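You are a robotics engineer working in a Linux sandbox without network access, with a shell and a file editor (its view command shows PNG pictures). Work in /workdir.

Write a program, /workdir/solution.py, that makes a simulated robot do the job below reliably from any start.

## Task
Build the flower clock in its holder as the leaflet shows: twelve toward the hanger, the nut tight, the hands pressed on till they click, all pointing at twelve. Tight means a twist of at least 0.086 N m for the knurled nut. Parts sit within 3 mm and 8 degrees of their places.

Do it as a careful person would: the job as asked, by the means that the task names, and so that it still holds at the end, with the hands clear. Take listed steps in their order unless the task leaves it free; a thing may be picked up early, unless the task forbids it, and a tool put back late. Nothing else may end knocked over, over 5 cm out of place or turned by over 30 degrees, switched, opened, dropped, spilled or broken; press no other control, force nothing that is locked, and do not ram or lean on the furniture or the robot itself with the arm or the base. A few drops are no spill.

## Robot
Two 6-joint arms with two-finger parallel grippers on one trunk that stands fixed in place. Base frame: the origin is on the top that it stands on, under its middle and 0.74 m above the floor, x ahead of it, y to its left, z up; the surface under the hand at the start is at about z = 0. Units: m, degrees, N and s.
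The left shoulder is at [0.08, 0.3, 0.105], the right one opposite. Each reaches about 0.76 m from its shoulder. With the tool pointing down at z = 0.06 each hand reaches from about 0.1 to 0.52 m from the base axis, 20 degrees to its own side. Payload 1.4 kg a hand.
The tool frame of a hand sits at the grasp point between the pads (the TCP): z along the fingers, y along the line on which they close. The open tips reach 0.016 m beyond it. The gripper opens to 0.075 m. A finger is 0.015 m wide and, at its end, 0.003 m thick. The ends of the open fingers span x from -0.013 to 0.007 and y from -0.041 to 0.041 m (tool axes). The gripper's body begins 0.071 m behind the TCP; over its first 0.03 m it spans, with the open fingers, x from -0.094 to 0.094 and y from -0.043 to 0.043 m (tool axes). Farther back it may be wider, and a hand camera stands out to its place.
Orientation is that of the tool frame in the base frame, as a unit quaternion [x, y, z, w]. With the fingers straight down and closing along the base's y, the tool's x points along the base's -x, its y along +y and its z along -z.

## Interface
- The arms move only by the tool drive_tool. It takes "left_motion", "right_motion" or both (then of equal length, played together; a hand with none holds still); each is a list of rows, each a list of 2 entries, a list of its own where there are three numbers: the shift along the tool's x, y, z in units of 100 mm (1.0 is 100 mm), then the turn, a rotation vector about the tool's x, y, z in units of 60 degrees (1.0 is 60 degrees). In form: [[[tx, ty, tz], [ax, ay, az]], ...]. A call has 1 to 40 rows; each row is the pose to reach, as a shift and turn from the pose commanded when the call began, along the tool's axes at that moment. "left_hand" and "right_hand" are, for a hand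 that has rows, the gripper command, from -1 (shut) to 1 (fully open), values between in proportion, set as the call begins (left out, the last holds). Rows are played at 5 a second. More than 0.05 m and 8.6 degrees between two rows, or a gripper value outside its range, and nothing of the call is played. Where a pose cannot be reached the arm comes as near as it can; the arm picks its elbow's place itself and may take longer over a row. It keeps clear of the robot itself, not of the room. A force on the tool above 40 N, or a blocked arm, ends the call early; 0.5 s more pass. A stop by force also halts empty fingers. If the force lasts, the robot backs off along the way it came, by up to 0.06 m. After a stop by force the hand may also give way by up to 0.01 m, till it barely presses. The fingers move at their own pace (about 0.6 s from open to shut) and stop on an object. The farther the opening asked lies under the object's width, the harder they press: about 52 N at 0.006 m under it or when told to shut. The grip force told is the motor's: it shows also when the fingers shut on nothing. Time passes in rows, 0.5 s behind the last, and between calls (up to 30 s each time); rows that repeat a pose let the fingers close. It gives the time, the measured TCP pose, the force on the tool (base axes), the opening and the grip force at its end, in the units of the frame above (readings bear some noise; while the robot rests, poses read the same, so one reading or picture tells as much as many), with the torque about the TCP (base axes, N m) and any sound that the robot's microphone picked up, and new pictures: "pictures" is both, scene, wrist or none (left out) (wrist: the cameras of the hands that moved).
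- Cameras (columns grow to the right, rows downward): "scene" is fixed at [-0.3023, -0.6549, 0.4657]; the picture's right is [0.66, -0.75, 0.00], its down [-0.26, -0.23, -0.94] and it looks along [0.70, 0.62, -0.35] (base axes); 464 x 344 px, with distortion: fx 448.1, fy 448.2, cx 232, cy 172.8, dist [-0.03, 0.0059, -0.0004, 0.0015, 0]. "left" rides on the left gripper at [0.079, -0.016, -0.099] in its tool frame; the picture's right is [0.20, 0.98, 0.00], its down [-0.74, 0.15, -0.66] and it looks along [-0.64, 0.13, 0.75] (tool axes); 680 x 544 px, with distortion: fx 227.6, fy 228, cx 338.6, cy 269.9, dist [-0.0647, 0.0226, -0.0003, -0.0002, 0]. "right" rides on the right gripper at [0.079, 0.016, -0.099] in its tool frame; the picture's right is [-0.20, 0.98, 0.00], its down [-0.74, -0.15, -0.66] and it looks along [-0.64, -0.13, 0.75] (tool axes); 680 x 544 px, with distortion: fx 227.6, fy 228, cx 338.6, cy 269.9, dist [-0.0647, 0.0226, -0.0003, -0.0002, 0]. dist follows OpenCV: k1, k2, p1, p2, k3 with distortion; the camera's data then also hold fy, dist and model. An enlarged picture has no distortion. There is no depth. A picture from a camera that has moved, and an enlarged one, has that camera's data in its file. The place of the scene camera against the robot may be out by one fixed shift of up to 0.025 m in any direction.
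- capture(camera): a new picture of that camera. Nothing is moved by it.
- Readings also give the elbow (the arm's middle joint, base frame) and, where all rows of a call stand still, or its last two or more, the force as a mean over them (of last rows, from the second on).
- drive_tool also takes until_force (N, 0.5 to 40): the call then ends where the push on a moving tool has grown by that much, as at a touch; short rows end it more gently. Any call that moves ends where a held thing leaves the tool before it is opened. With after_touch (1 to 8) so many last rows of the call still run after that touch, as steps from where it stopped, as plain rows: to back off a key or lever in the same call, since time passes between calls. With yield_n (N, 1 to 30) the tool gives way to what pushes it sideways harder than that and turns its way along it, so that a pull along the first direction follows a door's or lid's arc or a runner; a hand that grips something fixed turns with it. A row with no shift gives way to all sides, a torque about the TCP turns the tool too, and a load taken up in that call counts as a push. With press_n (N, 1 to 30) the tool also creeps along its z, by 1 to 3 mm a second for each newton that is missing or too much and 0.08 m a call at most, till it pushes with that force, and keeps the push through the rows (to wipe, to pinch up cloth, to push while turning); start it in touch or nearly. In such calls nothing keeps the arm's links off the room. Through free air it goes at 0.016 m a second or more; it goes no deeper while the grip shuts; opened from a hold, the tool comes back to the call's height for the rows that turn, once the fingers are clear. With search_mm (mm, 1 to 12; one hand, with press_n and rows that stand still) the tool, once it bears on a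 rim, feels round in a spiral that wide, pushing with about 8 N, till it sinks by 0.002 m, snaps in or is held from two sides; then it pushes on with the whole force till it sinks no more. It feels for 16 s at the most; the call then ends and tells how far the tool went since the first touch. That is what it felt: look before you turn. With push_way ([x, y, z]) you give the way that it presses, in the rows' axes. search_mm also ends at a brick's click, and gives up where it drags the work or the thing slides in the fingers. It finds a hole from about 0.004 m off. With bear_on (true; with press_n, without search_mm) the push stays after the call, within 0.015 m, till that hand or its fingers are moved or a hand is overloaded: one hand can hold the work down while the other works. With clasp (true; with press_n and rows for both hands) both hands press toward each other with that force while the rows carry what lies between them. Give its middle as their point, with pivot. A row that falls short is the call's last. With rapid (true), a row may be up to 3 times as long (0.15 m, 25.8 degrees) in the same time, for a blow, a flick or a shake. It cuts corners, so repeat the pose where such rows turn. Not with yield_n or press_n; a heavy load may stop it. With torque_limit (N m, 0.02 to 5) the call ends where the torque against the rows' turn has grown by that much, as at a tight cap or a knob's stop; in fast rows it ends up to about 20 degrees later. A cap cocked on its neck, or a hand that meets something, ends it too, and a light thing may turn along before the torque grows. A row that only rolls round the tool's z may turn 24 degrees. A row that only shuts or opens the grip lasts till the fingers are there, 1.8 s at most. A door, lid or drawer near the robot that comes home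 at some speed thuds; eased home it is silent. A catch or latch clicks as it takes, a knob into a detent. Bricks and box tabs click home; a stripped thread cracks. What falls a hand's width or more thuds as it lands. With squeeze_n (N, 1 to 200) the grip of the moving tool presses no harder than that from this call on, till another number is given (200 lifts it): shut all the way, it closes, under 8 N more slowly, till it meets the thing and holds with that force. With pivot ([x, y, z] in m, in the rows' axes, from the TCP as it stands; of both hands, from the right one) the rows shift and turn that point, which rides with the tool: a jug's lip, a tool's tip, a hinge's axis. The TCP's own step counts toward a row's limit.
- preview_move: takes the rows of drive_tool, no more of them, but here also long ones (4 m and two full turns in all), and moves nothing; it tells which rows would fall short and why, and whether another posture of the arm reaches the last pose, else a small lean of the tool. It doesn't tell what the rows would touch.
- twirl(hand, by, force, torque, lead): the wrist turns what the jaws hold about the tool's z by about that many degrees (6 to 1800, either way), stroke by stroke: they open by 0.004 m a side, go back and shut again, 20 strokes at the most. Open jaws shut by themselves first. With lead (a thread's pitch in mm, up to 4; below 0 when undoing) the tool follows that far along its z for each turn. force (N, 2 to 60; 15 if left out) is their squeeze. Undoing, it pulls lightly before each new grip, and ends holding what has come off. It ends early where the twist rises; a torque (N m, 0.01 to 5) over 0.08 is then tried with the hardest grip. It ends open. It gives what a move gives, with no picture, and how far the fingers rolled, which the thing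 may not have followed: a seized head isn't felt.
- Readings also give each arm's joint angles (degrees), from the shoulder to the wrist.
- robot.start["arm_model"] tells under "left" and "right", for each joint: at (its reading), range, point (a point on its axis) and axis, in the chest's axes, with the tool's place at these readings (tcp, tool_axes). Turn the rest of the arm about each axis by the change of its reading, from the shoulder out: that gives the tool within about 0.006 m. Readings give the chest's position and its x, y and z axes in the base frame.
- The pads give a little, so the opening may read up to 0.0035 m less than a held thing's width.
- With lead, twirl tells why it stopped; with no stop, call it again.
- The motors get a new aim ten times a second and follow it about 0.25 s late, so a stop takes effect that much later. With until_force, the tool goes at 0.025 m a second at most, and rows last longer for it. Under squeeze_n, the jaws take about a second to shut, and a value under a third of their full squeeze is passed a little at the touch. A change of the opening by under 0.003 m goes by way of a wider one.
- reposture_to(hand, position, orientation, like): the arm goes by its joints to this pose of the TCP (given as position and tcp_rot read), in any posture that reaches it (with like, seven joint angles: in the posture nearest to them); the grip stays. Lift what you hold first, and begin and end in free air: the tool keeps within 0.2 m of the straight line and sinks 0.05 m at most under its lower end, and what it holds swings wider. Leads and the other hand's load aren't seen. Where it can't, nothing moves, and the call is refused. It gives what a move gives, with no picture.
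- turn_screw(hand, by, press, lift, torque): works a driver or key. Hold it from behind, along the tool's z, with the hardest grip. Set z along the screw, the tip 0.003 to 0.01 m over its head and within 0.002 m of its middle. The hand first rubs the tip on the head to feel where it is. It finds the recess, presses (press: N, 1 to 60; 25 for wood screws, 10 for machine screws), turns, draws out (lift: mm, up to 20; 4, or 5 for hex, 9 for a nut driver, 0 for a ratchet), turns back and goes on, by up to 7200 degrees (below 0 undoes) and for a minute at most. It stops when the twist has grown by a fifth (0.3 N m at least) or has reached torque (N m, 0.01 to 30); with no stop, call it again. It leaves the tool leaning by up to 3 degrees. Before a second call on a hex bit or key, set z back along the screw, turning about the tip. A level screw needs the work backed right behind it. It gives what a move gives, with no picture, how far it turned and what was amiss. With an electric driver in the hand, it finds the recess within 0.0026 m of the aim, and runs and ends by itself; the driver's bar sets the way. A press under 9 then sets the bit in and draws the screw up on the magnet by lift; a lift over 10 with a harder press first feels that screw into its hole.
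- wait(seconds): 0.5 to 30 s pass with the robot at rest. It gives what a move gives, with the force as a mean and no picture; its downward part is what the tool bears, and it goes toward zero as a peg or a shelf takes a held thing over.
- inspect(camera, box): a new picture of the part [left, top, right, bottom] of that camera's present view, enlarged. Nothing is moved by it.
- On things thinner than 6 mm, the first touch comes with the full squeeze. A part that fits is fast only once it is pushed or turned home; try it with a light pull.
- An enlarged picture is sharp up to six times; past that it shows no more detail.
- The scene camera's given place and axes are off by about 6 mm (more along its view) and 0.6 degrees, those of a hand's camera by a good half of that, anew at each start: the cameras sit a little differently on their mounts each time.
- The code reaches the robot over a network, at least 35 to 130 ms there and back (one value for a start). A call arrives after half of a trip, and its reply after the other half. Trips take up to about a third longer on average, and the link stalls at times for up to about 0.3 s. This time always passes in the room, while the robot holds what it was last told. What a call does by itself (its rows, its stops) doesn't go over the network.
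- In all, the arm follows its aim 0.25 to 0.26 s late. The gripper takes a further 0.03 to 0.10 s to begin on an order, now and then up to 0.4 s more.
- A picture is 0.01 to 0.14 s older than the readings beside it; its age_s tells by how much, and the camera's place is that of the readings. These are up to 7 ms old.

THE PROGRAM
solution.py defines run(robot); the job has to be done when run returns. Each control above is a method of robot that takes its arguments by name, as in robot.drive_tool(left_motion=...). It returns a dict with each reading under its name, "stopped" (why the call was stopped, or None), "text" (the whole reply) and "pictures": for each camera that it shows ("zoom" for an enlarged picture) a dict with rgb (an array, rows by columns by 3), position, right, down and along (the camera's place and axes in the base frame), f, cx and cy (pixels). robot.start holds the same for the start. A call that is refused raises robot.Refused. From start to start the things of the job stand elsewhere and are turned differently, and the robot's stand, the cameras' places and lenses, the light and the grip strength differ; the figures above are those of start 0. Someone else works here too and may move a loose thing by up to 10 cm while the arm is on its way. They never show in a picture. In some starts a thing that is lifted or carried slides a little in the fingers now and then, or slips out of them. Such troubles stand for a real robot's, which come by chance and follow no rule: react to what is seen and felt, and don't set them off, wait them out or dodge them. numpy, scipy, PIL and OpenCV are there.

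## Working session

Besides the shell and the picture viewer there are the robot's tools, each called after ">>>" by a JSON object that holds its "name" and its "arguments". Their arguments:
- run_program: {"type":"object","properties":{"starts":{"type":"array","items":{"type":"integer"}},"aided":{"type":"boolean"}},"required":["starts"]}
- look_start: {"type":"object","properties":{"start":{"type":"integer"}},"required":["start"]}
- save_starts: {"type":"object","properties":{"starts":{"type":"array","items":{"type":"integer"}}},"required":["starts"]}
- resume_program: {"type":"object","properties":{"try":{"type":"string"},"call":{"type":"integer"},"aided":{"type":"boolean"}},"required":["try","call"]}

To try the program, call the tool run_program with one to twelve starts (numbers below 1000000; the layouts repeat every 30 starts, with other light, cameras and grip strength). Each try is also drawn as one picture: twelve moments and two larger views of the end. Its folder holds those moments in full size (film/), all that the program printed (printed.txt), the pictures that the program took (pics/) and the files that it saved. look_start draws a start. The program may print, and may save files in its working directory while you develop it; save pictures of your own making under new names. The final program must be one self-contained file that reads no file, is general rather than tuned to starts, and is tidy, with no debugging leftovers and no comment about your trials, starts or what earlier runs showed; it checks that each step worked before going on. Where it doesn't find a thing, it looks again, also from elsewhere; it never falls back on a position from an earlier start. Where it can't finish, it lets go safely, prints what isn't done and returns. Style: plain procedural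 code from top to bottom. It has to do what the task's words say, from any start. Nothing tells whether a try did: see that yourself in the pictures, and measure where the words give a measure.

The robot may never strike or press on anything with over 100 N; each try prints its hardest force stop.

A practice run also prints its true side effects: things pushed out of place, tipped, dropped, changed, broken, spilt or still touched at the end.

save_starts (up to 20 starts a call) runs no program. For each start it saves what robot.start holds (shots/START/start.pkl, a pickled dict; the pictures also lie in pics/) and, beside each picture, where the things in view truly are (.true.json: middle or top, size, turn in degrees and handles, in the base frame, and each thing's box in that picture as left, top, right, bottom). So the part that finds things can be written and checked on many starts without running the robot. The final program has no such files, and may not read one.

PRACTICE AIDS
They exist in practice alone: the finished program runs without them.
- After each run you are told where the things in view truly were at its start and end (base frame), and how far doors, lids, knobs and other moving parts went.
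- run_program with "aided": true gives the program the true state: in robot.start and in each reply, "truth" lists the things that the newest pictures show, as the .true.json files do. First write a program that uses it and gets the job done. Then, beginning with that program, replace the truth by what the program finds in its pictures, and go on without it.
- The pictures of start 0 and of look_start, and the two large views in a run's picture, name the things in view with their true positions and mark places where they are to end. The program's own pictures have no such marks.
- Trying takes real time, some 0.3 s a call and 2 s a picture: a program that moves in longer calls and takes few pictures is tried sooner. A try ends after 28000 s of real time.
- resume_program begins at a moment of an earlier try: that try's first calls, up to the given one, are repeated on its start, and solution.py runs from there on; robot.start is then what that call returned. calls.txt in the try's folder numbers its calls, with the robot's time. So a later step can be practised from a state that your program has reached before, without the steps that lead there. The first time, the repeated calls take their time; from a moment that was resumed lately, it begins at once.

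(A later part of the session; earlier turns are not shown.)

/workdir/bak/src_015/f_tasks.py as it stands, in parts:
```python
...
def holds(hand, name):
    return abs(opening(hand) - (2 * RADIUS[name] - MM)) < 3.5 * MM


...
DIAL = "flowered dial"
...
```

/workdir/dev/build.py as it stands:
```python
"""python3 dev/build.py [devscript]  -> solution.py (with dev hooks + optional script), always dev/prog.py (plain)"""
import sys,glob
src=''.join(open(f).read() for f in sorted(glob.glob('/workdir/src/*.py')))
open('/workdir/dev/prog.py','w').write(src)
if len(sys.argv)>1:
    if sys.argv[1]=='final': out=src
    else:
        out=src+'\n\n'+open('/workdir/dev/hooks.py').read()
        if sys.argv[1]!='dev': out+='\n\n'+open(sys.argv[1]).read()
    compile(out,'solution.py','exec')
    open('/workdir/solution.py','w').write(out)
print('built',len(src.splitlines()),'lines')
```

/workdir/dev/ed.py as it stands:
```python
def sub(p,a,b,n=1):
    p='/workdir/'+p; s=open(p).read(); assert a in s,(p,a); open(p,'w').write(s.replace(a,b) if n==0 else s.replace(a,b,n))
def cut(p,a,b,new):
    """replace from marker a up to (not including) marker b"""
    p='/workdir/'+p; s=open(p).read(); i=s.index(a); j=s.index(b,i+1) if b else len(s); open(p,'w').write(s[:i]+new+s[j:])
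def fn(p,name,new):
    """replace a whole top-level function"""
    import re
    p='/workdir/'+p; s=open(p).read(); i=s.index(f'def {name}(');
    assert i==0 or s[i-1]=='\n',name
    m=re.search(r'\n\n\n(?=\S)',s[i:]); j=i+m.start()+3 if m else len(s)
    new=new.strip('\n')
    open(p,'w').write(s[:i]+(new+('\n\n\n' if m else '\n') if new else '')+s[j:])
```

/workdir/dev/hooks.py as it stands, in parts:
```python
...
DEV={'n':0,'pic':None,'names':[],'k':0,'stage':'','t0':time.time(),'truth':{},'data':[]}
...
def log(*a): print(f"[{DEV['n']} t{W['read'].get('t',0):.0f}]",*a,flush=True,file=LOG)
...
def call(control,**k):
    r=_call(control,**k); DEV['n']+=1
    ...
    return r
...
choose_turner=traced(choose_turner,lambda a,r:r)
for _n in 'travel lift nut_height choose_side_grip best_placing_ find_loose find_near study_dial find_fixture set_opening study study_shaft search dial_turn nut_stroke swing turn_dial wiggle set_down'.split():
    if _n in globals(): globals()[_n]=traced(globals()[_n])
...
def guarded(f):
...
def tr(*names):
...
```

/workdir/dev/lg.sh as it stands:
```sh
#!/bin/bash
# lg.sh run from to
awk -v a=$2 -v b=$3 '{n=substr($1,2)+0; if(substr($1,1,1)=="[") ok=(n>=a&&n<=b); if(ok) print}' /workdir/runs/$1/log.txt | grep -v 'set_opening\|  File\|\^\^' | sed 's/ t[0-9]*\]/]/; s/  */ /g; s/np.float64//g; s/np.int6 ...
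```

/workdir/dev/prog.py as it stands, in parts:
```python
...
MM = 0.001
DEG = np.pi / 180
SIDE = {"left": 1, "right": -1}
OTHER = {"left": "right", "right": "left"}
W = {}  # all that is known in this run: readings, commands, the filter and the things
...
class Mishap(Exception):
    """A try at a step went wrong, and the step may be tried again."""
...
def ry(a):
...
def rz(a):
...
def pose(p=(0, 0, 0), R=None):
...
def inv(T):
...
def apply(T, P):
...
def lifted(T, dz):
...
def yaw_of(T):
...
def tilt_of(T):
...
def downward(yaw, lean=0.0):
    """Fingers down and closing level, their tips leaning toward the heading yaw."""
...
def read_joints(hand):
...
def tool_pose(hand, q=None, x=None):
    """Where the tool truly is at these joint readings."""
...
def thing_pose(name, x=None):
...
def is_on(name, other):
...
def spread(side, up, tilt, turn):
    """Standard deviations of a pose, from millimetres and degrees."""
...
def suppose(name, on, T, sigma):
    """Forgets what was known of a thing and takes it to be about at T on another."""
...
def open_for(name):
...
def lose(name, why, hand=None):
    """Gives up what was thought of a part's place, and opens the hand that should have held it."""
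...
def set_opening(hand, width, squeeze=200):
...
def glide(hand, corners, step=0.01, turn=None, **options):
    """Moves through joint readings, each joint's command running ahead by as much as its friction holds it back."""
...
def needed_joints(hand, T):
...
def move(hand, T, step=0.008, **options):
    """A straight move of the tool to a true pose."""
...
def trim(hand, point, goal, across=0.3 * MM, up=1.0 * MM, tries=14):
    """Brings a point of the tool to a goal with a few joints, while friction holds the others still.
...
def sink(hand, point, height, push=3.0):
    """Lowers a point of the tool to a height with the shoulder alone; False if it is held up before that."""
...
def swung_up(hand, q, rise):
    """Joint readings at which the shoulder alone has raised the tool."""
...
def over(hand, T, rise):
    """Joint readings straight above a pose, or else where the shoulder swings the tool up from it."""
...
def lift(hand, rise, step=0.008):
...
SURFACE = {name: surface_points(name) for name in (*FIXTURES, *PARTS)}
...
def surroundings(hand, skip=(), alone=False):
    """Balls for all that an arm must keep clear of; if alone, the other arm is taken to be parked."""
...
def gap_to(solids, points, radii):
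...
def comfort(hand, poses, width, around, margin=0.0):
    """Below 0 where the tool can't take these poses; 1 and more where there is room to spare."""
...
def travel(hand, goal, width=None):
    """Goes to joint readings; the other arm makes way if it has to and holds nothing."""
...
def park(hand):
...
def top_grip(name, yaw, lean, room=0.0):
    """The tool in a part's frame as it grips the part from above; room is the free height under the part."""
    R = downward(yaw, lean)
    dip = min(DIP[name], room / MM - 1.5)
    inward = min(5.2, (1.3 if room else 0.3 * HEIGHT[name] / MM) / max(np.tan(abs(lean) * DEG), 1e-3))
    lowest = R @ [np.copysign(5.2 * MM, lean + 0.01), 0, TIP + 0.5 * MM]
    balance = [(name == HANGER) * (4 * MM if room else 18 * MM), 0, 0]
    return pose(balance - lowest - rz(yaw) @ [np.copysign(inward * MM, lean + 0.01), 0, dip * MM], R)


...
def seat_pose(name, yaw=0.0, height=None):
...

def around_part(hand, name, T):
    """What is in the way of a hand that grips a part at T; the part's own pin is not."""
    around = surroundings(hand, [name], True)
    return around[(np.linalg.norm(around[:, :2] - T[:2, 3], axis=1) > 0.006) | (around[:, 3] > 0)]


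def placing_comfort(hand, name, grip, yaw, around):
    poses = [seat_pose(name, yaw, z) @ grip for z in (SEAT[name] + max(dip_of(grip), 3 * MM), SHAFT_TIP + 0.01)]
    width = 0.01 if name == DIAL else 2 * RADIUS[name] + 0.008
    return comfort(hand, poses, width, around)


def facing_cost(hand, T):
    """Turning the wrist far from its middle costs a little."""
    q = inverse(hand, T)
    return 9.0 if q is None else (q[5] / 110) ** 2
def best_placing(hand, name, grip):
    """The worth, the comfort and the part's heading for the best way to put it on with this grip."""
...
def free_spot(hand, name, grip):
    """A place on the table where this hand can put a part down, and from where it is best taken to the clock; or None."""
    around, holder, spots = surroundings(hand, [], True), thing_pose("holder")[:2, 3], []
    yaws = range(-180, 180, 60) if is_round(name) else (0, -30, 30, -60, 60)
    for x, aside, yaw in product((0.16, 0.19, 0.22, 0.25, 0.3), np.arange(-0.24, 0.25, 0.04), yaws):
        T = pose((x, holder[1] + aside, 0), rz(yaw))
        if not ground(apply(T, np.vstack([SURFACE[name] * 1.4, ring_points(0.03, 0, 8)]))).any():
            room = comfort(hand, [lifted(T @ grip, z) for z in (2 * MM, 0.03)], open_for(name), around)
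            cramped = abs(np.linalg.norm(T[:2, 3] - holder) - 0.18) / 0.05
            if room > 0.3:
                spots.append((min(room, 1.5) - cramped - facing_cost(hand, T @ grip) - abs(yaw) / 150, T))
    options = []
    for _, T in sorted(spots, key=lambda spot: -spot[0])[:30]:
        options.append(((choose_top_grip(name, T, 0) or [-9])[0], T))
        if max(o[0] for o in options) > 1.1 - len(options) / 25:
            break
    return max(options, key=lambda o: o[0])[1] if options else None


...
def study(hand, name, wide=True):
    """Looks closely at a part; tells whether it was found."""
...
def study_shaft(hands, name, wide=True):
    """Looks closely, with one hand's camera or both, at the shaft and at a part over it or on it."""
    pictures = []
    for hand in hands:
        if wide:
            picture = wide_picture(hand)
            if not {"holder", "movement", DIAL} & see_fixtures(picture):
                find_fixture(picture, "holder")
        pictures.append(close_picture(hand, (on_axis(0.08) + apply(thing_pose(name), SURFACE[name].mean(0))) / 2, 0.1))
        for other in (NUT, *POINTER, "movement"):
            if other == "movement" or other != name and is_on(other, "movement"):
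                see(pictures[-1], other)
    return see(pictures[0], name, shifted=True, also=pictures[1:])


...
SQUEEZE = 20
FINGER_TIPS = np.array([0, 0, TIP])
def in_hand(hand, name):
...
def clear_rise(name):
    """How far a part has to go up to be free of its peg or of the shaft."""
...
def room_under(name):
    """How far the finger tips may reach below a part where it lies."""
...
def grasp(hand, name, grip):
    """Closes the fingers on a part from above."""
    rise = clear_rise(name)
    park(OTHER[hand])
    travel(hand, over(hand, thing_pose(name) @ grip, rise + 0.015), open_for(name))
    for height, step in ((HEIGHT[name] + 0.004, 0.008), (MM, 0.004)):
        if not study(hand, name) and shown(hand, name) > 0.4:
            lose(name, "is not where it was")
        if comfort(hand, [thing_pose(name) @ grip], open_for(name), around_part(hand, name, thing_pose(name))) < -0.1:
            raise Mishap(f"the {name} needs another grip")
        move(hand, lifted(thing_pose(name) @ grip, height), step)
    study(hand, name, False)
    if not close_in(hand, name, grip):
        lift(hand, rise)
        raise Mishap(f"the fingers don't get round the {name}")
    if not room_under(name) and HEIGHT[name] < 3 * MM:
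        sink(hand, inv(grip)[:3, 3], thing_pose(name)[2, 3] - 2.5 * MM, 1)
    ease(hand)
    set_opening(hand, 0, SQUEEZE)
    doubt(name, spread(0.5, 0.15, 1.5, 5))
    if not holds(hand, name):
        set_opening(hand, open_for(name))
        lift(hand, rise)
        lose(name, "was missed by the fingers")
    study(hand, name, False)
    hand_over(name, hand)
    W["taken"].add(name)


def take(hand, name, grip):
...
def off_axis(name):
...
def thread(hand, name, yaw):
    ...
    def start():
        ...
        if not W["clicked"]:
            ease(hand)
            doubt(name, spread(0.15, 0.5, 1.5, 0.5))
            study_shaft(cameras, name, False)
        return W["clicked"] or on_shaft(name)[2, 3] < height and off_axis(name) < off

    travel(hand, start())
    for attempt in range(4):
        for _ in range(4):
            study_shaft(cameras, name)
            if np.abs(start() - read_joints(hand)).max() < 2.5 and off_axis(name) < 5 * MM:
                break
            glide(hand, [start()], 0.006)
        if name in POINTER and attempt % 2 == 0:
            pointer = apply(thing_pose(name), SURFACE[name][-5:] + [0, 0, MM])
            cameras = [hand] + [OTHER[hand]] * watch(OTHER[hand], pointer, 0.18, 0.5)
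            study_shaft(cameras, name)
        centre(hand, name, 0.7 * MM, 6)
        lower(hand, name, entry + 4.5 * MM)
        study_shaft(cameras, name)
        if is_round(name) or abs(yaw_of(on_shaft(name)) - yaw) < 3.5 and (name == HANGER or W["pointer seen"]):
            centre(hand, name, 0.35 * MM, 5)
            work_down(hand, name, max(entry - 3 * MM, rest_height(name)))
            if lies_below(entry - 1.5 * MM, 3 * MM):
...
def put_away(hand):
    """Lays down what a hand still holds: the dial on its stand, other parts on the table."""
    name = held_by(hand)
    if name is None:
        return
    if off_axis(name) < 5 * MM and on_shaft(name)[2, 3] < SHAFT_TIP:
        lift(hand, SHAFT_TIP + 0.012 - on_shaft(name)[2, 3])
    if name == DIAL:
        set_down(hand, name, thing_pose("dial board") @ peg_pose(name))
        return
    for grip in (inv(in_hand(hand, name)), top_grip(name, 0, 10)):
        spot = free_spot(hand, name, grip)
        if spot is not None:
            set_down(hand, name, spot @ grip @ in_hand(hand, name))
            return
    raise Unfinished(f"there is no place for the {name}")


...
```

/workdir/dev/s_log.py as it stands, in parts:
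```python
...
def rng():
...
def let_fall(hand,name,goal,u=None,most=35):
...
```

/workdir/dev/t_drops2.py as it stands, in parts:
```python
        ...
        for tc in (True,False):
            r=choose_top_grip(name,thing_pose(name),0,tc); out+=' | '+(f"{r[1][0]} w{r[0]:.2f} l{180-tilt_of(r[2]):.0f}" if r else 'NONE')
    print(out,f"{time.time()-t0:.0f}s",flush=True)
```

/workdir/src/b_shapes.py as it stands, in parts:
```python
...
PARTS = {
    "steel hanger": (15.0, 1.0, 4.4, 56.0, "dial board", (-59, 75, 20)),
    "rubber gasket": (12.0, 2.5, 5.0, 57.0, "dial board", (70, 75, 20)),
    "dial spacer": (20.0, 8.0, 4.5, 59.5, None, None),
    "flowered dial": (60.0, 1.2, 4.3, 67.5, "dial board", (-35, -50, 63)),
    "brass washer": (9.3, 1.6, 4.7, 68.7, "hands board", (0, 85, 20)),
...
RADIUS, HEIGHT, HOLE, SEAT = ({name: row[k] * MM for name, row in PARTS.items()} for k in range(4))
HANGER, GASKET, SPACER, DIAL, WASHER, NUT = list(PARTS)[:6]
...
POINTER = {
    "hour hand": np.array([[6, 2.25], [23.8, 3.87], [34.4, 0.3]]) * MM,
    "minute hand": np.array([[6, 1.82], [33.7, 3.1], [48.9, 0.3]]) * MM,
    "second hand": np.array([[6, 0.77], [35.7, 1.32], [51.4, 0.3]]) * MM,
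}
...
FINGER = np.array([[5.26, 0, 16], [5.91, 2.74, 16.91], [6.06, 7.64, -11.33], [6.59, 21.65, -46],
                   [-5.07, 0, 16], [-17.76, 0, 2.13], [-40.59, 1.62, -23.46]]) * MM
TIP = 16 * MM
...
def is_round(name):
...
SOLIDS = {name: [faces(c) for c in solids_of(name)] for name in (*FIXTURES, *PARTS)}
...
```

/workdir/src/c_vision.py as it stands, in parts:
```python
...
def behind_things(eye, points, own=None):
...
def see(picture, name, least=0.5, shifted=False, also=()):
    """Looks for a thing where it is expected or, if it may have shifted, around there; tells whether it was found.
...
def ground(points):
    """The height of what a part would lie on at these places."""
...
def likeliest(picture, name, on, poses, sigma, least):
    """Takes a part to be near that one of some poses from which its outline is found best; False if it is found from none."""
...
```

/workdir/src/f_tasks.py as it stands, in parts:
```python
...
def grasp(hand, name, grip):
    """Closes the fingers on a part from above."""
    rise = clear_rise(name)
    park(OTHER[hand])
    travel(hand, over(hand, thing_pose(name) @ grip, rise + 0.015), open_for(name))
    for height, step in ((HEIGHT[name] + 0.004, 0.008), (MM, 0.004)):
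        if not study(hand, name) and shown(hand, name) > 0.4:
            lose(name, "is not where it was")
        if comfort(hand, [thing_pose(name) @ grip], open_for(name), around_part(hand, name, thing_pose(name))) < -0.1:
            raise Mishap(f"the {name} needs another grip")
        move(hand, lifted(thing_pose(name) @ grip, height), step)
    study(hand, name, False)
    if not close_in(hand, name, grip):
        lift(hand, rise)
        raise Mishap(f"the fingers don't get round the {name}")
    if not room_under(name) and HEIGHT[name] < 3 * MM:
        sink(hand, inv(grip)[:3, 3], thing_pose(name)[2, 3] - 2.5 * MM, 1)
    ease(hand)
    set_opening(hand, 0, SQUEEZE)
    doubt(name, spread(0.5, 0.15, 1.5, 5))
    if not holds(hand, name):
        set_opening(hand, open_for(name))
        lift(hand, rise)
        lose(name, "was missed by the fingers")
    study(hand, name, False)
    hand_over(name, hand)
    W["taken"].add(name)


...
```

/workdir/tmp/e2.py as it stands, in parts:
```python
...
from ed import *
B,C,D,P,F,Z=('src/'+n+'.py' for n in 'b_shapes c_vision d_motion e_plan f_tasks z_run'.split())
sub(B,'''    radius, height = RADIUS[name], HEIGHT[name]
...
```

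```bash
cd /workdir; cat > tmp/e3.py <<'E'
import sys; sys.path.insert(0,'/workdir/dev')
from ed import *
B,C,D,P,F,Z=('src/'+n+'.py' for n in 'b_shapes c_vision d_motion e_plan f_tasks z_run'.split())
sub(P,'''max(np.tan(abs(lean) * DEG), 1e-3))
''','''max(np.tan(abs(lean) * DEG), 1e-3)) - 4 * (abs(lean) > 45)
''')
sub(P,'rz(yaw) @ [np.copysign(inward * MM, lean + 0.01), 0, dip * MM]','rz(yaw) @ [np.sign(lean + 0.01) * inward * MM, 0, dip * MM]')
fn(P,'around_part','''
def around_part(hand, name, T):
    """What is in the way of a hand that grips a part at T; the part's own pin is not."""
    around = surroundings(hand, [name], True)
    return around[(np.linalg.norm(around[:, :2] - T[:2, 3], axis=1) > min(RADIUS[name], 9 * MM)) | (around[:, 3] > 0)]


def taking_comfort(hand, name, tool, around):
    """The comfort of the tool at a part, and the opening with which it goes there: a narrow one where things stand close."""
    wide = comfort(hand, [tool, lifted(tool, 0.03)], open_for(name), around)
    if wide > 0.3 or wide == -9:
        return wide, open_for(name)
    narrow = 2 * RADIUS[name] + 6 * MM
    return max((wide, open_for(name)), (min(comfort(hand, [tool, lifted(tool, 0.03)], narrow, around), 1) / 2, narrow))
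''')
fn(P,'choose_top_grip','''
def grip_yaws(name, to_clock):
    """The headings in a part's frame at which it can be gripped, each with its cost."""
    if is_round(name):
        return [(yaw, 0) for yaw in range(-180, 180, 15)]
    if name == HANGER:
        return [(0, 0), (180, 1.8 if to_clock else 0.2)]
    if to_clock:
        return [(0, 0), (-12, 0.4), (12, 0.4)]
    return [(back + yaw, abs(yaw) / 75 + back / 900) for back in (0, 180) for yaw in range(-45, 46, 15)]


def choose_top_grip(name, T, under, to_clock=True):
    """The worth, the hand and the grip, from above, with which a part that lies at T is best taken up and to the clock."""
    options, leans = [], [10, 5, 15, 0, 20, 25, 30, -10, -20, -30]
    if not to_clock:
        leans += [35, 40, 45, -40] + [60, -60, 75, -75] * int(tilt_of(T) > 35)
    for hand in SIDE:
        around = around_part(hand, name, T)
        for lean in leans:
            if options and max(o[0] for o in options) > 1.2 - abs(lean - 10) / 50:
                continue
            picks = []
            for yaw, cost in grip_yaws(name, to_clock):
                tool = T @ top_grip(name, yaw, lean, under)
                slant = max(abs(tool[2, 1]) - 0.1, 0)
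                room = taking_comfort(hand, name, tool, around)[0] if slant < 0.35 else -9
                if room > 0:
                    unseen = behind_things((tool @ W["mount"][hand])[:3, 3], apply(T, SURFACE[name]), name).mean() * (not under)
                    picks.append((min(room, 1.2) - 0.3 * facing_cost(hand, tool) - cost - unseen - 3 * slant, yaw))
            for worth, yaw in sorted(picks, reverse=True)[:1 if is_round(name) else 3]:
                grip = top_grip(name, yaw, lean, under)
                placing, room, _ = best_placing(hand, name, grip) if to_clock else (2, 2, 0)
                if room > 0:
                    options.append((min(worth, placing) - abs(lean - 10) / 50, hand, grip))
    return max(options, key=lambda o: o[0], default=None)


def slide_room(name, T, shift, around):
    """How free a part lies after it has been slid from T; below 0 where it meets something or leaves its ground."""
    near = around[around[:, 2] - around[:, 3] > T[2, 3] + MM]
    gaps = []
    for share in np.linspace(0, 1, 9):
        local = apply(inv(pose(share * shift) @ pose(T[:3, 3], rz(yaw_of(T)))), near[:, :3]) * [1, 1, 0]
        gaps.append(gap_to(SOLIDS[name], local, near[:, 3]))
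    level = np.ptp(ground(apply(T, SURFACE[name].mean(0)) + np.outer([0, 0.5, 1, 1.2], shift))) < 2 * MM
    return gaps[-1] - gaps[0] if level and min(gaps) > min(gaps[0] - 1.5 * MM, MM) else -1


def choose_slide(name):
    """The hand, its pose and the shift with which shut finger tips, pressed on a part, best slide it into the open; or None."""
    T, options = thing_pose(name), []
    top = apply(T, [18 * MM * (name == HANGER), 0, HEIGHT[name]])
    for hand in SIDE:
        around = around_part(hand, name, T)
        shifts = [rz(heading)[:, 0] * length for heading in range(0, 360, 15) for length in (0.025, 0.05)]
        shifts = sorted(((slide_room(name, T, shift, around), shift) for shift in shifts), key=lambda s: -s[0])[:4]
        for yaw, lean, (gain, shift) in product(range(-180, 180, 20), (0, 15, 30), shifts):
            R = downward(yaw, lean)
            tool = pose(top - R @ [3 * MM * (lean > 0), 0, TIP], R)
            room = comfort(hand, [tool, pose(shift / 2) @ tool, pose(shift) @ tool, lifted(tool, 0.03)], 0, around) if gain > 3 * MM else 0
            if room > 0:
                options.append((min(room, 1) + min(gain / 0.02, 1) - lean / 60 - 0.3 * facing_cost(hand, tool), hand, tool, shift))
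    return max(options, key=lambda o: o[0])[1:] if options else None
''')
sub(P,'else (0, -30, 30, -60, 60)','else range(-120, 121, 30)')
sub(F,'''    rise = clear_rise(name)
    park(OTHER[hand])
    travel(hand, over(hand, thing_pose(name) @ grip, rise + 0.015), open_for(name))''','''    rise, width = clear_rise(name), open_for(name)
    park(OTHER[hand])
    travel(hand, over(hand, thing_pose(name) @ grip, rise + 0.015), width)''')
sub(F,'''        if comfort(hand, [thing_pose(name) @ grip], open_for(name), around_part(hand, name, thing_pose(name))) < -0.1:
            raise Mishap(f"the {name} needs another grip")
        move(hand, lifted(thing_pose(name) @ grip, height), step)
''','''        room, width = taking_comfort(hand, name, thing_pose(name) @ grip, around_part(hand, name, thing_pose(name)))
        if room < -0.15:
            raise Mishap(f"the {name} needs another grip")
        if width < open_for(name) and height == MM:
            trim(hand, inv(grip)[:3, 3], lifted(thing_pose(name), above)[:3, 3], 0.6 * MM, 2 * MM, 4)
            set_opening(hand, width)
        move(hand, lifted(thing_pose(name) @ grip, height), step)
''')
sub(F,'''    for height, step in ((HEIGHT[name] + 0.004, 0.008), (MM, 0.004)):''','''    above = HEIGHT[name] + 4 * MM + 0.5 * RADIUS[name] * np.sin(tilt_of(thing_pose(name)) * DEG)
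    for height, step in ((above, 0.008), (MM, 0.004)):''')
sub(F,'''    rise, width = clear_rise(name), open_for(name)
    park(OTHER[hand])
    travel(hand, over(hand, thing_pose(name) @ grip, rise + 0.015), width)''','''    rise = clear_rise(name)
    park(OTHER[hand])
    travel(hand, over(hand, thing_pose(name) @ grip, rise + 0.015), open_for(name))''')
fn(F,'pick','''
def slide_clear(name):
    """Slides a part that lies too close to something into the open."""
    choice = choose_slide(name) if is_on(name, None) else None
    if choice is None:
        lose(name, "can't be gripped as it is seen to lie")
    hand, tool, shift = choice
    touch = inv(thing_pose(name)) @ tool
    park(OTHER[hand])
    travel(hand, over(hand, tool, 0.035), open_for(name))
    study(hand, name)
    set_opening(hand, 0, SQUEEZE)
    tool = pose((thing_pose(name) @ touch)[:3, 3], tool[:3, :3])
    move(hand, lifted(tool, 6 * MM))
    trim(hand, FINGER_TIPS, apply(lifted(tool, 6 * MM), FINGER_TIPS), MM, 2.5 * MM, 4)
    sink(hand, FINGER_TIPS, apply(tool, FINGER_TIPS)[2] - 3 * MM, 1.5)
    move(hand, pose(shift) @ tool_pose(hand), 0.003, press_n=2)
    set_opening(hand, 0, SQUEEZE)
    lift(hand, 0.035)
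    suppose(name, None, pose(shift) @ thing_pose(name), spread(5, 1, 4, 0.1 if is_round(name) else 10))
    set_opening(hand, open_for(name))
    if not study(hand, name):
        lose(name, "has not slid as expected")


def pick(name):
    """Takes a part with a grip that serves for putting it on, by way of the table where that is much easier; gives the hand."""
    for moves in range(4):
        direct, relay = (choose_top_grip(name, thing_pose(name), room_under(name), to_clock) for to_clock in (True, False))
        if direct and (moves or HEIGHT[name] < 3 * MM or not relay or relay[0] < direct[0] + 0.7):
            take(direct[1], name, direct[2])
            return direct[1]
        if relay:
            take(relay[1], name, relay[2])
            put_away(relay[1])
        else:
            slide_clear(name)
    raise Mishap(f"there is no way to grip the {name}")
''')
sub(F,'''    set_opening(hand, 0, SQUEEZE)
    lift(hand, 0.035)''','''    lift(hand, 0.035)''')
sub(F,'''    return see(pictures[0], name, shifted=True, also=pictures[1:])
''','''    if see(pictures[0], name, shifted=True, also=pictures[1:]):
        return True
    pinch = tool_pose(hands[0]) @ pose((0, 0, TIP - 3 * MM))
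    swung = [pinch @ pose(R=ry(angle)) @ inv(pinch) @ thing_pose(name) for angle in range(-90, 91, 15)]
    return likeliest(pictures[0], name, hands[0], swung, spread(2, 2, 6, 0.1 if is_round(name) else 3), 0.7)
''')
sub(F,'''        for _ in range(4):
            study_shaft(cameras, name)
            if np.abs(start() - read_joints(hand)).max() < 2.5 and off_axis(name) < 5 * MM:
                break
            glide(hand, [start()], 0.006)
''','''        for _ in range(4):
            seen = study_shaft(cameras, name) or name in POINTER
            if np.abs(start() - read_joints(hand)).max() < 2.5 and off_axis(name) < 5 * MM and seen:
                break
            glide(hand, [start()], 0.006)
        if not seen:
            break
''')
sub(Z,'''    for grip in (inv(in_hand(hand, name)), top_grip(name, 0, 10)):
''','''    way = np.sign(in_hand(hand, name)[0, 2] + 1e-9)
    for grip in (inv(in_hand(hand, name)), top_grip(name, 0, -35 * way), top_grip(name, 0, 10)):
''')
E
python3 tmp/e3.py; python3 dev/build.py; cd dev; python3 - <<'E'
from offlib import *
for l in (10,-30,60,75): g=top_grip(NUT,0,l); print(l,inv(g)[0,2].round(2),apply(g,FINGER[[0,4]])*1000)
E
time python3 t_drops2.py g 1 2 4 6 16 17 19 26 28 33 34 36 42 47 | sed 's/  */ /g; s/err\[[^]]*\]//'
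```

```text
built 2502 lines
10 -0.17 [[-5.35  0.    1.98]
 [ 4.83  0.    3.78]]
-30 0.5 [[-4.65  0.    7.16]
 [ 4.29  0.    2.  ]]
60 -0.87 [[ 2.15  0.    1.7 ]
 [ 7.32  0.   10.64]]
75 -0.97 [[ 2.86  0.    1.57]
 [ 5.53  0.   11.55]]
1 knurle tilt146 yaw172 rank[1]/8 near1  tl38 | r w0.13 l30 | r w0.27 l35 6s
2 hour h tilt0 yaw-20 rank[0]/8 near1  tl3 | NONE | r w-0.57 l10 4s
4 second tilt0 yaw-160 rank[0]/12 near1  tl3 | NONE | r w0.49 l15 4s
6 rubber tilt37 yaw-47 rank[]/3 near1  tl33 | l w1.17 l10 | l w1.17 l10 5s
16 minute tilt174 yaw-1 rank[0]/4 near1  tl2 | NONE | r w0.06 l25 4s
17 second tilt0 yaw-20 rank[]/5 near1  tl1 | l w0.06 l5 | l w0.06 l5 5s
19 knurle tilt0 yaw58 rank[1]/9 near1  tl3 | r w0.58 l25 | r w0.58 l25 4s
26 brass tilt0 yaw-51 rank[0]/4 near1  tl2 | r w-0.10 l30 | r w0.55 l35 6s
28 hour h tilt0 yaw45 rank[0]/5 near1  tl1 | r w0.39 l10 | r w0.66 l5 5s
33 hour h tilt0 yaw-133 rank[1]/5 near1  tl2 | NONE | r w0.99 l10 3s
34 minute tilt0 yaw-16 rank[0]/12 near1  tl2 | r w0.10 l10 | r w0.10 l10 4s
36 brass tilt0 yaw2 rank[5]/8 near1  tl5 | l w1.09 l15 | r w1.10 l15 4s
42 rubber tilt33 yaw-82 rank[]/3 near1  tl34 | l w1.10 l10 | l w1.10 l10 4s
47 second tilt0 yaw-1 rank[0]/10 near1  tl3 | l w0.79 l15 | l w0.79 l15 4s
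real	1m3.606s
user	1m8.025s
sys	0m1.846s
```

```bash
cd /workdir; python3 - <<'E'
import sys; sys.path.insert(0,'/workdir/dev')
from ed import *
sub('src/f_tasks.py','''    if not holds(hand, name):
        set_opening(hand, open_for(name))
        lift(hand, rise)''','''    if not holds(hand, name):
        set_opening(hand, width)
        lift(hand, rise)''')
sub('dev/hooks.py',"wiggle set_down'","wiggle set_down slide_clear likeliest'")
E
cat dev/s_log.py > dev/s7.py; cat >> dev/s7.py <<'E'

def note(name):
    DEV['truth'].pop(name,None); call('capture',camera='scene'); tr(name)
_pick=pick
def pick(name):
    if name in DEV['force'] and is_on(name,None) and name not in DEV['todo']:
        DEV['force'].remove(name); log('SLIDE',name); tr(name)
        try: slide_clear(name)
        finally: tr(name)
    hand=_pick(name)
    if name in DEV['todo']:
        DEV['todo'].remove(name)
        yaw=best_placing(hand,name,inv(in_hand(hand,name)))[2]
        goal=swung_up(hand,needed_joints(hand,seat_pose(name,yaw,0.085)@inv(in_hand(hand,name))),0.021)
        let_fall(hand,name,goal,float(np.clip(rng().uniform(-0.15,1.1),0,1)) if name!=HANGER else rng().choice([0,0.1,0.2,0.85,1]),25); note(name)
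        raise Mishap('test drop')
    return hand
_print=print
def print(*a,**k):
    if 'test drop' not in str(a[0]): _print(*a,**k)
_run=run
def run(robot):
    DEV['keep']=True; DEV['todo']=[n for n in PARTS if n!=DIAL]; W['robot']=robot
    DEV['force']=[n for n in DEV['todo'] if rng().uniform()<(0.6 if n==HANGER else 0.15)]
    def job():
        _run(robot); log('END'); tr(*POINTER,DIAL,HANGER)
    guarded(job)
E
python3 dev/build.py dev/s7.py
```

```text
built 2502 lines
```

>>> {"name": "run_program", "arguments": {"starts": [300,301,302,303], "aided": true}}

```text
start 300: the program ran to its end; ended at 1645 s after 1194 calls; force stops 0; side effects: none; picture: runs/028_start300/film.png
truly, at the start (base frame, m): steel hanger middle [0.291, 0.374, 0.021], turned -76.0 degrees; rubber gasket middle [0.399, 0.4, 0.021], turned -76.0 degrees; dial spacer middle [0.381, -0.286, 0.012], turned -74.0 degrees; flowered dial middle [0.326, 0.254, 0.064], turned -76.0 degrees; brass washer middle [0.304, -0.25, 0.021], turned -82.0 degrees; knurled nut middle [0.244, -0.258, 0.024], turned -82.0 degrees; hour hand middle [0.28, -0.309, 0.023], turned -82.0 degrees; minute hand middle [0.295, -0.368, 0.023], turned -82.0 degrees; second hand middle [0.305, -0.427, 0.023], turned -82.0 degrees; dial board middle [0.348, 0.311, 0.034], turned -76.0 degrees; hands board middle [0.315, -0.335, 0.012], turned -82.0 degrees; clock movement middle [0.355, -0.01, 0.067], turned -90.0 degrees; clock leaflet middle [0.604, -0.068, 0.133], turned -87.0 degrees; clock holder middle [0.355, -0.01, 0.024], turned -90.0 degrees; cork block middle [0.615, 0.61, 0.018], turned -102.0 degrees; cd spindle middle [0.625, -0.63, 0.043], turned 90.0 degrees
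truly, at the end (base frame, m): flowered dial middle [0.354, -0.009, 0.068], turned -87.0 degrees; brass washer middle [0.355, -0.009, 0.07], turned -9.0 degrees; knurled nut middle [0.355, -0.009, 0.074], turned -69.0 degrees; hour hand middle [0.368, -0.009, 0.082], turned -90.0 degrees; minute hand middle [0.413, -0.18, 0.004], turned -9.0 degrees; second hand middle [0.377, -0.009, 0.093], turned -89.0 degrees; hands board middle [0.315, -0.335, 0.012], turned -82.0 degrees; dial board middle [0.348, 0.311, 0.034], turned -76.0 degrees
spac@325 Trying again: the brass washer won't go onto the shaft in this grip.
nut@661 tight@794 Trying again: the second hand has not slid as expected.
Trying again: the second hand is not where it was.

start 301: the program ran to its end; ended at 2047 s after 1469 calls; force stops 0; side effects: none; picture: runs/028_start301/film.png
truly, at the start (base frame, m): steel hanger middle [0.316, 0.408, 0.021], turned -117.0 degrees; rubber gasket middle [0.415, 0.358, 0.021], turned -117.0 degrees; dial spacer middle [0.47, -0.253, 0.012], turned -29.0 degrees; flowered dial middle [0.265, 0.293, 0.064], turned -117.0 degrees; brass washer middle [0.399, -0.175, 0.021], turned -90.0 degrees; knurled nut middle [0.339, -0.175, 0.024], turned -90.0 degrees; hour hand middle [0.368, -0.23, 0.023], turned -90.0 degrees; minute hand middle [0.376, -0.29, 0.023], turned -90.0 degrees; second hand middle [0.377, -0.35, 0.023], turned -90.0 degrees; hands board middle [0.4, -0.26, 0.012], turned -90.0 degrees; dial board middle [0.319, 0.322, 0.034], turned -117.0 degrees; clock holder middle [0.355, -0.01, 0.024], turned -90.0 degrees; clock leaflet middle [0.634, -0.022, 0.133], turned -90.0 degrees; cork block middle [0.615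, 0.61, 0.018], turned -102.0 degrees; cd spindle middle [0.625, -0.63, 0.043], turned 90.0 degrees
truly, at the end (base frame, m): flowered dial middle [0.355, -0.009, 0.068], turned -87.0 degrees; knurled nut middle [0.355, -0.009, 0.074], turned -16.0 degrees; hour hand middle [0.369, -0.009, 0.082], turned -87.0 degrees; minute hand middle [0.197, 0.091, 0.001], turned -176.0 degrees; second hand middle [0.377, -0.35, 0.023], turned -90.0 degrees; dial board middle [0.319, 0.322, 0.034], turned -116.0 degrees; hands board middle [0.4, -0.26, 0.012], turned -90.0 degrees
Trying again: the steel hanger is not on its seat.
Trying again: the dial spacer slipped out of the fingers.
Trying again: the dial spacer can't be gripped as it is seen to lie.
spac@384 Trying again: the brass washer was missed by the fingers.
Trying again: the brass washer slipped out of the fingers.
nut@646 tight@796 Trying again: the hour hand has not slid as expected.
Trying again: the minute hand won't go onto the shaft in this grip.
Trying again: the minute hand won't go onto the shaft in this grip.
Trying again: the minute hand won't go onto the shaft in this grip.
Trying again: the minute hand needs another grip.
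Stopped: the minute hand won't sit as it should. Not done: pressing on the minute hand, pressing on the second hand, all hands at twelve.

start 302: the program ran to its end; ended at 1345 s after 1031 calls; force stops 0; side effects: none; picture: runs/028_start302/film.png
truly, at the start (base frame, m): steel hanger middle [0.329, 0.452, 0.021], turned -120.0 degrees; rubber gasket middle [0.425, 0.396, 0.021], turned -120.0 degrees; dial spacer middle [0.228, 0.003, 0.004], turned -65.0 degrees; flowered dial middle [0.271, 0.341, 0.064], turned -120.0 degrees; brass washer middle [0.368, -0.203, 0.021], turned -111.0 degrees; knurled nut middle [0.312, -0.182, 0.024], turned -111.0 degrees; hour hand middle [0.32, -0.243, 0.023], turned -111.0 degrees; minute hand middle [0.305, -0.302, 0.023], turned -111.0 degrees; second hand middle [0.285, -0.359, 0.023], turned -111.0 degrees; hands board middle [0.338, -0.283, 0.012], turned -111.0 degrees; dial board middle [0.327, 0.366, 0.034], turned -120.0 degrees; clock movement middle [0.355, 0.04, 0.067], turned -90.0 degrees; clock holder middle [0.355, 0.04, 0.024], turned -90.0 degrees; clock leaflet middle [0.608, 0.001, 0.133], turned -93.0 degrees; cd spindle middle [0.625, -0.58, 0.043], turned 90.0 degrees; cork block middle [0.615, 0.66, 0.018], turned -102.0 degrees
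truly, at the end (base frame, m): flowered dial middle [0.355, 0.041, 0.068], turned -89.0 degrees; brass washer middle [0.354, 0.041, 0.07], turned -138.0 degrees; knurled nut middle [0.355, 0.04, 0.074], turned -103.0 degrees; hour hand middle [0.368, 0.04, 0.082], turned -91.0 degrees; minute hand middle [0.375, 0.04, 0.088], turned -91.0 degrees; second hand middle [0.377, 0.04, 0.093], turned -91.0 degrees; dial board middle [0.327, 0.366, 0.034], turned -120.0 degrees; hands board middle [0.338, -0.283, 0.012], turned -111.0 degrees
Trying again: the steel hanger was missed by the fingers.
spac@390 nut@629 tight@752

start 303: the program ran to its end; ended at 101 s after 75 calls; force stops 0; side effects: none; picture: runs/028_start303/film.png
truly, at the start (base frame, m): steel hanger middle [0.364, 0.446, 0.021], turned -127.0 degrees; rubber gasket middle [0.453, 0.379, 0.021], turned -127.0 degrees; dial spacer middle [0.462, -0.002, 0.004], turned 97.0 degrees; flowered dial middle [0.294, 0.343, 0.064], turned -127.0 degrees; brass washer middle [0.332, -0.166, 0.021], turned -67.0 degrees; knurled nut middle [0.276, -0.189, 0.024], turned -67.0 degrees; hour hand middle [0.324, -0.229, 0.023], turned -67.0 degrees; minute hand middle [0.354, -0.281, 0.023], turned -67.0 degrees; second hand middle [0.379, -0.336, 0.023], turned -67.0 degrees; hands board middle [0.365, -0.244, 0.012], turned -67.0 degrees; dial board middle [0.352, 0.362, 0.034], turned -127.0 degrees; clock movement middle [0.355, 0.09, 0.067], turned -90.0 degrees; clock holder middle [0.355, 0.09, 0.024], turned -90.0 degrees; clock leaflet middle [0.632, 0.084, 0.133], turned -91.0 degrees; cd spindle middle [0.625, -0.53, 0.043], turned 90.0 degrees
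truly, at the end (base frame, m): steel hanger middle [0.338, 0.385, 0.009], turned 104.0 degrees; rubber gasket middle [0.453, 0.379, 0.021], turned -127.0 degrees; dial spacer middle [0.462, -0.002, 0.004], turned 97.0 degrees; flowered dial middle [0.294, 0.343, 0.064], turned -127.0 degrees; brass washer middle [0.332, -0.166, 0.021], turned -67.0 degrees; knurled nut middle [0.276, -0.189, 0.024], turned -67.0 degrees; minute hand middle [0.354, -0.281, 0.023], turned -67.0 degrees; second hand middle [0.379, -0.336, 0.023], turned -67.0 degrees; dial board middle [0.352, 0.362, 0.034], turned -127.0 degrees; hands board middle [0.365, -0.244, 0.012], turned -67.0 degrees; clock movement middle [0.355, 0.09, 0.067], turned -90.0 degrees; clock holder middle [0.355, 0.09, 0.024], turned -90.0 degrees
Trying again: the steel hanger can't be gripped as it is seen to lie.
Trying again: the steel hanger can't be gripped as it is seen to lie.
Trying again: the steel hanger can't be gripped as it is seen to lie.
Trying again: the steel hanger can't be gripped as it is seen to lie.
Stopped: the steel hanger won't sit as it should. Not done: putting on the steel hanger, putting on the rubber gasket, putting on the dial spacer, putting on the flowered dial, putting on the brass washer, putting on the knurled nut, tightening the nut, pressing on the hour hand, pressing on the minute hand, pressing on the second hand, all hands at twelve.
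```

```bash
cd /workdir; for r in 300 301; do echo == $r; bash dev/lg.sh 028_start$r 0 2000 170 | grep -A1 "DROP\|MISHAP\|STEP\|SLIDE\|slide_clear\|RETRY" | grep "DROP\|MISHAP\|STEP\|SLIDE\|slide_clear\|RETRY\|TRUTH" | grep -v "test drop\|TRUTH $" | sed 's/TRUTH//' | cut -c1-110; done
```

```text
== 300
[44] DROP hanger 1.0 [345.78 -9.89 115.8 ] 12
[47]  hanger: c[371. -10. 67.] z[0.046, 0.087] yaw-92.0 tilt36 
[138] STEP hanger xyz[ 0.05 0.43 56.18] yaw0.6 tilt0.2 ''
[138]  hanger: c[373. -9. 57.] z[0.056, 0.057] yaw-89.0 tilt0 
[175] DROP gasket 0.26 [419.36 354.16 128.07] 14
[240] STEP gasket xyz[-0.1 -0.21 57.63] yaw-59.9 tilt2.0 ' thud'
[240]  gasket: c[355. -10. 58.] z[0.057, 0.06] yaw-149.0 tilt0 
[263] DROP spacer 0.0 [ 372.33 -295.12 31.03] 19
[266]  spacer: c[ 384. -297. 12.] z[0.008, 0.016] yaw-70.0 tilt0 
[324] STEP spacer xyz[-0.33 0.21 60.03] yaw43.6 tilt1.0 ''
[324]  spacer: c[354. -10. 64.] z[0.06, 0.068] yaw-30.0 tilt0 
[378] STEP dial xyz[-0.44 -0.44 66.96] yaw-1.8 tilt0.2 ''
[378]  dial: c[354. -10. 68.] z[0.068, 0.069] yaw-92.0 tilt0 
[403] DROP washer 0.91 [351.5 -40.96 107.03] 22
[406]  washer: c[362. -38. 70.] z[0.069, 0.07] yaw-50.0 tilt0 
[568] RETRY the washer won't go onto the shaft in this grip
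[630] STEP washer xyz[ 0.04 -0.01 70.37] yaw15.1 tilt2.7 ''
[630]  washer: c[355. -9. 70.] z[0.069, 0.07] yaw-10.0 tilt0 
[652] DROP nut 1.0 [345.55 -11.51 103.68] 11
[655]  nut: c[355. -9. 80.] z[0.076, 0.084] yaw-53.0 tilt0 
[660] STEP nut xyz[ 0.34 1.95 76.89] yaw0.4 tilt0.5 ''
[660]  nut: c[355. -9. 80.] z[0.076, 0.084] yaw-53.0 tilt0 
[793] STEP screw xyz[ 0. 0. 70.3] yaw-0.0 tilt0.0 xyz[-0.13 0.45 67.54] yaw0.3 tilt0.3
[793]  nut: c[355. -10. 74.] z[0.07, 0.078] yaw-70.0 tilt0 | dial: c[355. -9. 68.] z[0.068, 0.069] yaw-90.0 ti
[813] DROP hour hand 1.0 [345.51 -11.31 111.24] 1
[816]  hour hand: c[368. -15. 83.] z[0.079, 0.087] yaw-114.0 tilt5 
[888] STEP hour hand xyz[ 0.17 -0.22 81.43] yaw-0.6 tilt0.7 ' snap'
[888]  hour hand: c[369. -9. 82.] z[0.08, 0.085] yaw-90.0 tilt0 
[909] DROP minute hand 0.63 [ 373.84 -173.45 94.31] 19
[1051] STEP minute hand xyz[-0.16 0.43 81.22] yaw-3.8 tilt0.4 ' thud'
[1051]  minute hand: c[ 413. -180. 4.] z[-0.004, 0.013] yaw-9.0 tilt90 
[1074] DROP second hand 1.0 [347.25 -10.26 107.64] 11
[1077]  second hand: c[378. -10. 94.] z[0.091, 0.097] yaw-94.0 tilt0 
[1084] SLIDE second hand
[1084]  second hand: c[378. -10. 94.] z[0.091, 0.097] yaw-94.0 tilt0 
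[1104] MISHAP second hand has not slid as expected
[1104]  second hand: c[364. 11. 94.] z[0.091, 0.097] yaw-23.0 tilt0 
[1104] RETRY the second hand has not slid as expected
[1104]  second hand: c[364. 11. 94.] z[0.091, 0.097] yaw-23.0 tilt0 
[1123] MISHAP second hand is not where it was
[1123]  second hand: c[364. 11. 94.] z[0.091, 0.097] yaw-23.0 tilt0 
[1123] RETRY the second hand is not where it was
[1184] STEP second hand xyz[ 0.1 0.26 90.89] yaw0.2 tilt0.5 ' snap'
[1184]  second hand: c[377. -9. 93.] z[0.09, 0.096] yaw-89.0 tilt0 
== 301
[44] DROP hanger 0.2 [315.96 406.63 129.26] 9
[115] MISHAP hanger is not on its seat
[115]  hanger: c[371. -9. 67.] z[0.046, 0.087] yaw-90.0 tilt36 
[115] RETRY the hanger is not on its seat
[218] STEP hanger xyz[ 0.28 -0.22 56.4 ] yaw-0.4 tilt0.8 ' thud'
[218]  hanger: c[374. -11. 57.] z[0.056, 0.057] yaw-90.0 tilt0 
[241] DROP gasket 0.62 [429.7 151.23 127.53] 25
[244]  gasket: c[454. 126. 1.] z[0.0, 0.003] yaw87.0 tilt0 
[304] STEP gasket xyz[-0.23 0.09 56.8 ] yaw30.2 tilt1.2 ''
[304]  gasket: c[354. -9. 58.] z[0.057, 0.06] yaw118.0 tilt0 
[329] MISHAP spacer slipped out of the fingers
[329]  spacer: c[ 470. -228. 12.] z[0.008, 0.016] yaw-43.0 tilt0 
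[330] RETRY the spacer slipped out of the fingers
[335] SLIDE spacer
[335]  spacer: c[ 470. -228. 12.] z[0.008, 0.016] yaw-43.0 tilt0 
[335] MISHAP spacer can't be gripped as it is seen to lie
[335]  spacer: c[ 470. -228. 12.] z[0.008, 0.016] yaw-43.0 tilt0 
[335] RETRY the spacer can't be gripped as it is seen to lie
[335]  spacer: c[ 470. -228. 12.] z[0.008, 0.016] yaw-43.0 tilt0 
[383] STEP spacer xyz[-0. -0.16 59.3 ] yaw44.7 tilt0.2 ' thud'
[383]  spacer: c[354. -11. 64.] z[0.06, 0.068] yaw10.0 tilt0 
[437] STEP dial xyz[-0.26 -0.4 67.39] yaw-1.3 tilt0.4 ''
[437]  dial: c[355. -10. 68.] z[0.067, 0.069] yaw-91.0 tilt0 
[463] DROP washer 0.47 [ 396.82 -124.92 125.85] 1
[466]  washer: c[ 395. -128. 1.] z[0.0, 0.002] yaw-82.0 tilt0 
[495] MISHAP washer was missed by the fingers
[495]  washer: c[ 387. -129. 1.] z[0.0, 0.002] yaw-86.0 tilt0 
[495] RETRY the washer was missed by the fingers
[547] MISHAP washer slipped out of the fingers
[547]  washer: c[355. -9. 70.] z[0.069, 0.07] yaw-153.0 tilt0 
[548] RETRY the washer slipped out of the fingers
[554] STEP washer xyz[ 1.01 0.64 69.16] yaw0.0 tilt2.1 ''
[554]  washer: c[355. -9. 70.] z[0.069, 0.07] yaw-153.0 tilt0 
[574] DROP nut 0.59 [ 360.78 -100.75 116.1 ] 15
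[583] SLIDE nut
[583]  nut: c[360. -97. 4.] z[0.0, 0.008] yaw-52.0 tilt0 
[599] slide_clear nut (16 calls) -> 
[599]  nut: c[ 325. -103. 4.] z[0.0, 0.008] yaw-47.0 tilt0 
[645] STEP nut xyz[ 0.03 0.05 76.97] yaw45.5 tilt0.2 ' thud'
[645]  nut: c[355. -10. 80.] z[0.076, 0.084] yaw0.0 tilt0 
[795] STEP screw xyz[ 0. 0. 70.3] yaw0.0 tilt0.0 xyz[ 0.28 0.35 67.27] yaw2.2 tilt0.1
[795]  nut: c[355. -10. 74.] z[0.07, 0.078] yaw-17.0 tilt0 | dial: c[355. -10. 68.] z[0.068, 0.069] yaw-87.0 t
[818] DROP hour hand 0.44 [ 375.12 -146.78 82.02] 2
[821]  hour hand: c[ 386. -151. 11.] z[0.008, 0.013] yaw-92.0 tilt0 
[827] SLIDE hour hand
[827]  hour hand: c[ 386. -151. 11.] z[0.008, 0.013] yaw-92.0 tilt0 
[843] MISHAP hour hand has not slid as expected
[843]  hour hand: c[ 391. -151. 11.] z[0.008, 0.013] yaw-92.0 tilt0 
[843] RETRY the hour hand has not slid as expected
[843]  hour hand: c[ 391. -151. 11.] z[0.008, 0.013] yaw-92.0 tilt0 
[907] STEP hour hand xyz[ 0.01 -0.02 80.11] yaw1.7 tilt0.1 ' snap'
[907]  hour hand: c[368. -10. 82.] z[0.08, 0.085] yaw-88.0 tilt0 
[931] DROP minute hand 0.98 [355.98 -13.78 105.58] 6
[934]  minute hand: c[383. -25. 70.] z[0.065, 0.075] yaw104.0 tilt174 
[1098] RETRY the minute hand won't go onto the shaft in this grip
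[1321] RETRY the minute hand won't go onto the shaft in this grip
[1457] RETRY the minute hand won't go onto the shaft in this grip
[1466] RETRY the minute hand needs another grip
[1466] STEP minute hand xyz[-157.47 82.2 -0.42] yaw91.7 tilt1.3 ''
[1466]  minute hand: c[197. 91. 1.] z[-0.004, 0.006] yaw-176.0 tilt174 
```

```bash
cd /workdir; bash dev/lg.sh 028_start301 70 115 190 | grep -v "TRUTH\|travel"; ls runs/028_start301/v0{07,08,09,10,11}*.jpg | xargs -n1 basename | tr '\n' ' '
```

```text
[70] move L -> miss[ 0.46 -0.88 -1.07] rot[ 0.13 -0.11 0.05] 
[71] pic 71 l x3.2 hang+97
[71] study L hanger -> True 
[71] trim L -> True miss[-0.07 0.24 -0.37] 
[71] close_in L hanger -> True miss[-0.07 0.24 -0.37] 
[74] sink L -> False dz1.6 lag[ 0. 1.51 -0.04 0.04 -0.08 0.01] 
[77] pic 77 l x3.3 hang+100
[77] study L hanger -> True 
[78] move L -> miss[-2.15 -0.99 -2.05] rot[ 0.73 0.51 -0.08] hang xyz[-29.54 496.14 17.93] yaw-29.7 tilt0.8 inhand[20.8 0.31 15.07] spin-0 w28.9
[78] lift L -> hang xyz[-29.54 496.14 17.93] yaw-29.7 tilt0.8 inhand[20.8 0.31 15.07] spin-0 w28.9
[84] pic 83 l x1.0 H+99 M+78 dB-47 hB+95 dial-0
[84] pic 84 l x4.2 M+100 hang+100
[84] study_shaft hanger -> True hang xyz[ -5.67 -3.14 103.79] yaw-0.9 tilt2.8 inhand[20.78 0.32 15.09] spin-0 w28.9
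[87] pic 86 l x1.0 H+91 M+75 dB+56 hB+96 dial-0
[87] pic 87 l x4.2 M+92 hang+96
[87] study_shaft hanger -> True hang xyz[ -1.3 -2.73 104.28] yaw-0.2 tilt3.2 inhand[20.76 0.33 15.1 ] spin-0 w28.9
[92] trim L -> True miss[-0.42 0.01 -1.73] hang xyz[ -0.55 0.14 102.56] yaw-0.2 tilt3.1 inhand[20.76 0.33 15.1 ] spin-0 w28.9
[95] sink L -> True dz0.0 lag[-0.08 1.18 -0.4 0.17 -0.07 -0.09] hang xyz[-1.56 0.85 84.53] yaw-0.2 tilt1.4 inhand[20.76 0.33 15.1 ] spin-0 w28.9
[97] pic 96 l x1.0 H+98 M+71 dB-39 hB+99 dial-0
[97] pic 97 l x4.0 M+100 hang+97
[97] study_shaft hanger -> True hang xyz[-0.71 1.22 85.25] yaw-0.1 tilt1.6 inhand[20.76 0.33 15.11] spin-0 w28.9
[102] trim L -> False miss[-0.83 1.33 -0.77] hang xyz[-0.65 1.19 84.48] yaw-0.1 tilt1.4 inhand[20.76 0.33 15.11] spin-0 w28.9
[104] sink L -> True dz-0.3 lag[ 0.05 1.33 -0.64 0.55 0.01 0. ] hang xyz[-0.57 1.75 76.73] yaw-0.1 tilt1.3 inhand[20.76 0.33 15.11] spin-0 w28.9
[106] pic 106 l x3.9 M+55 hang-12/14/41
[106] likeliest hanger L -> False hang xyz[-0.98 1.62 75.05] yaw-0.0 tilt1.4 inhand[20.76 0.33 15.11] spin-0 w28.9
[106] study_shaft hanger -> False hang xyz[-0.98 1.62 75.05] yaw-0.0 tilt1.4 inhand[20.76 0.33 15.11] spin-0 w28.9
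[107] move L -> miss[-2.12 1.22 8.07] rot[ 0.31 -0.26 0.21] hang xyz[-2.01 1.25 67.99] yaw-0.3 tilt0.4 inhand[20.76 0.33 15.11] spin-0 w28.9
[108] pic 108 l x3.9 M+73 hang-14/14/20
[108] likeliest hanger L -> False hang xyz[-2.19 0.36 67.68] yaw-0.2 tilt0.4 inhand[20.76 0.33 15.11] spin-0 w28.9
[108] study_shaft hanger -> False hang xyz[-2.19 0.36 67.68] yaw-0.2 tilt0.4 inhand[20.76 0.33 15.11] spin-0 w28.9
[110] sink L -> False dz10.3 lag[-0.13 1.92 -0.04 -0.04 -0.02 -0.13] hang xyz[-3.1 -0.07 66.83] yaw-0.2 tilt0.3 inhand[20.76 0.33 15.11] spin-0 w28.9
[113] move L -> miss[-1.06 0.91 0.95] rot[-0.01 0.02 0. ] 
[113] lift L -> 
[115] pic 114 l x1.0 H+97 M-30 dB-43 hB+94 dial-0 hang-27
[115] pic 115 l x4.2 M+64 hang-18/21/18
[115] study L hanger -> False 
[115] MISHAP hanger is not on its seat
[115] RETRY the hanger is not on its seat
v0071.jpg v0077.jpg v0083.jpg v0084.jpg v0086.jpg v0087.jpg v0096.jpg v0097.jpg v0106.jpg v0108.jpg v0114.jpg v0115.jpg 
```

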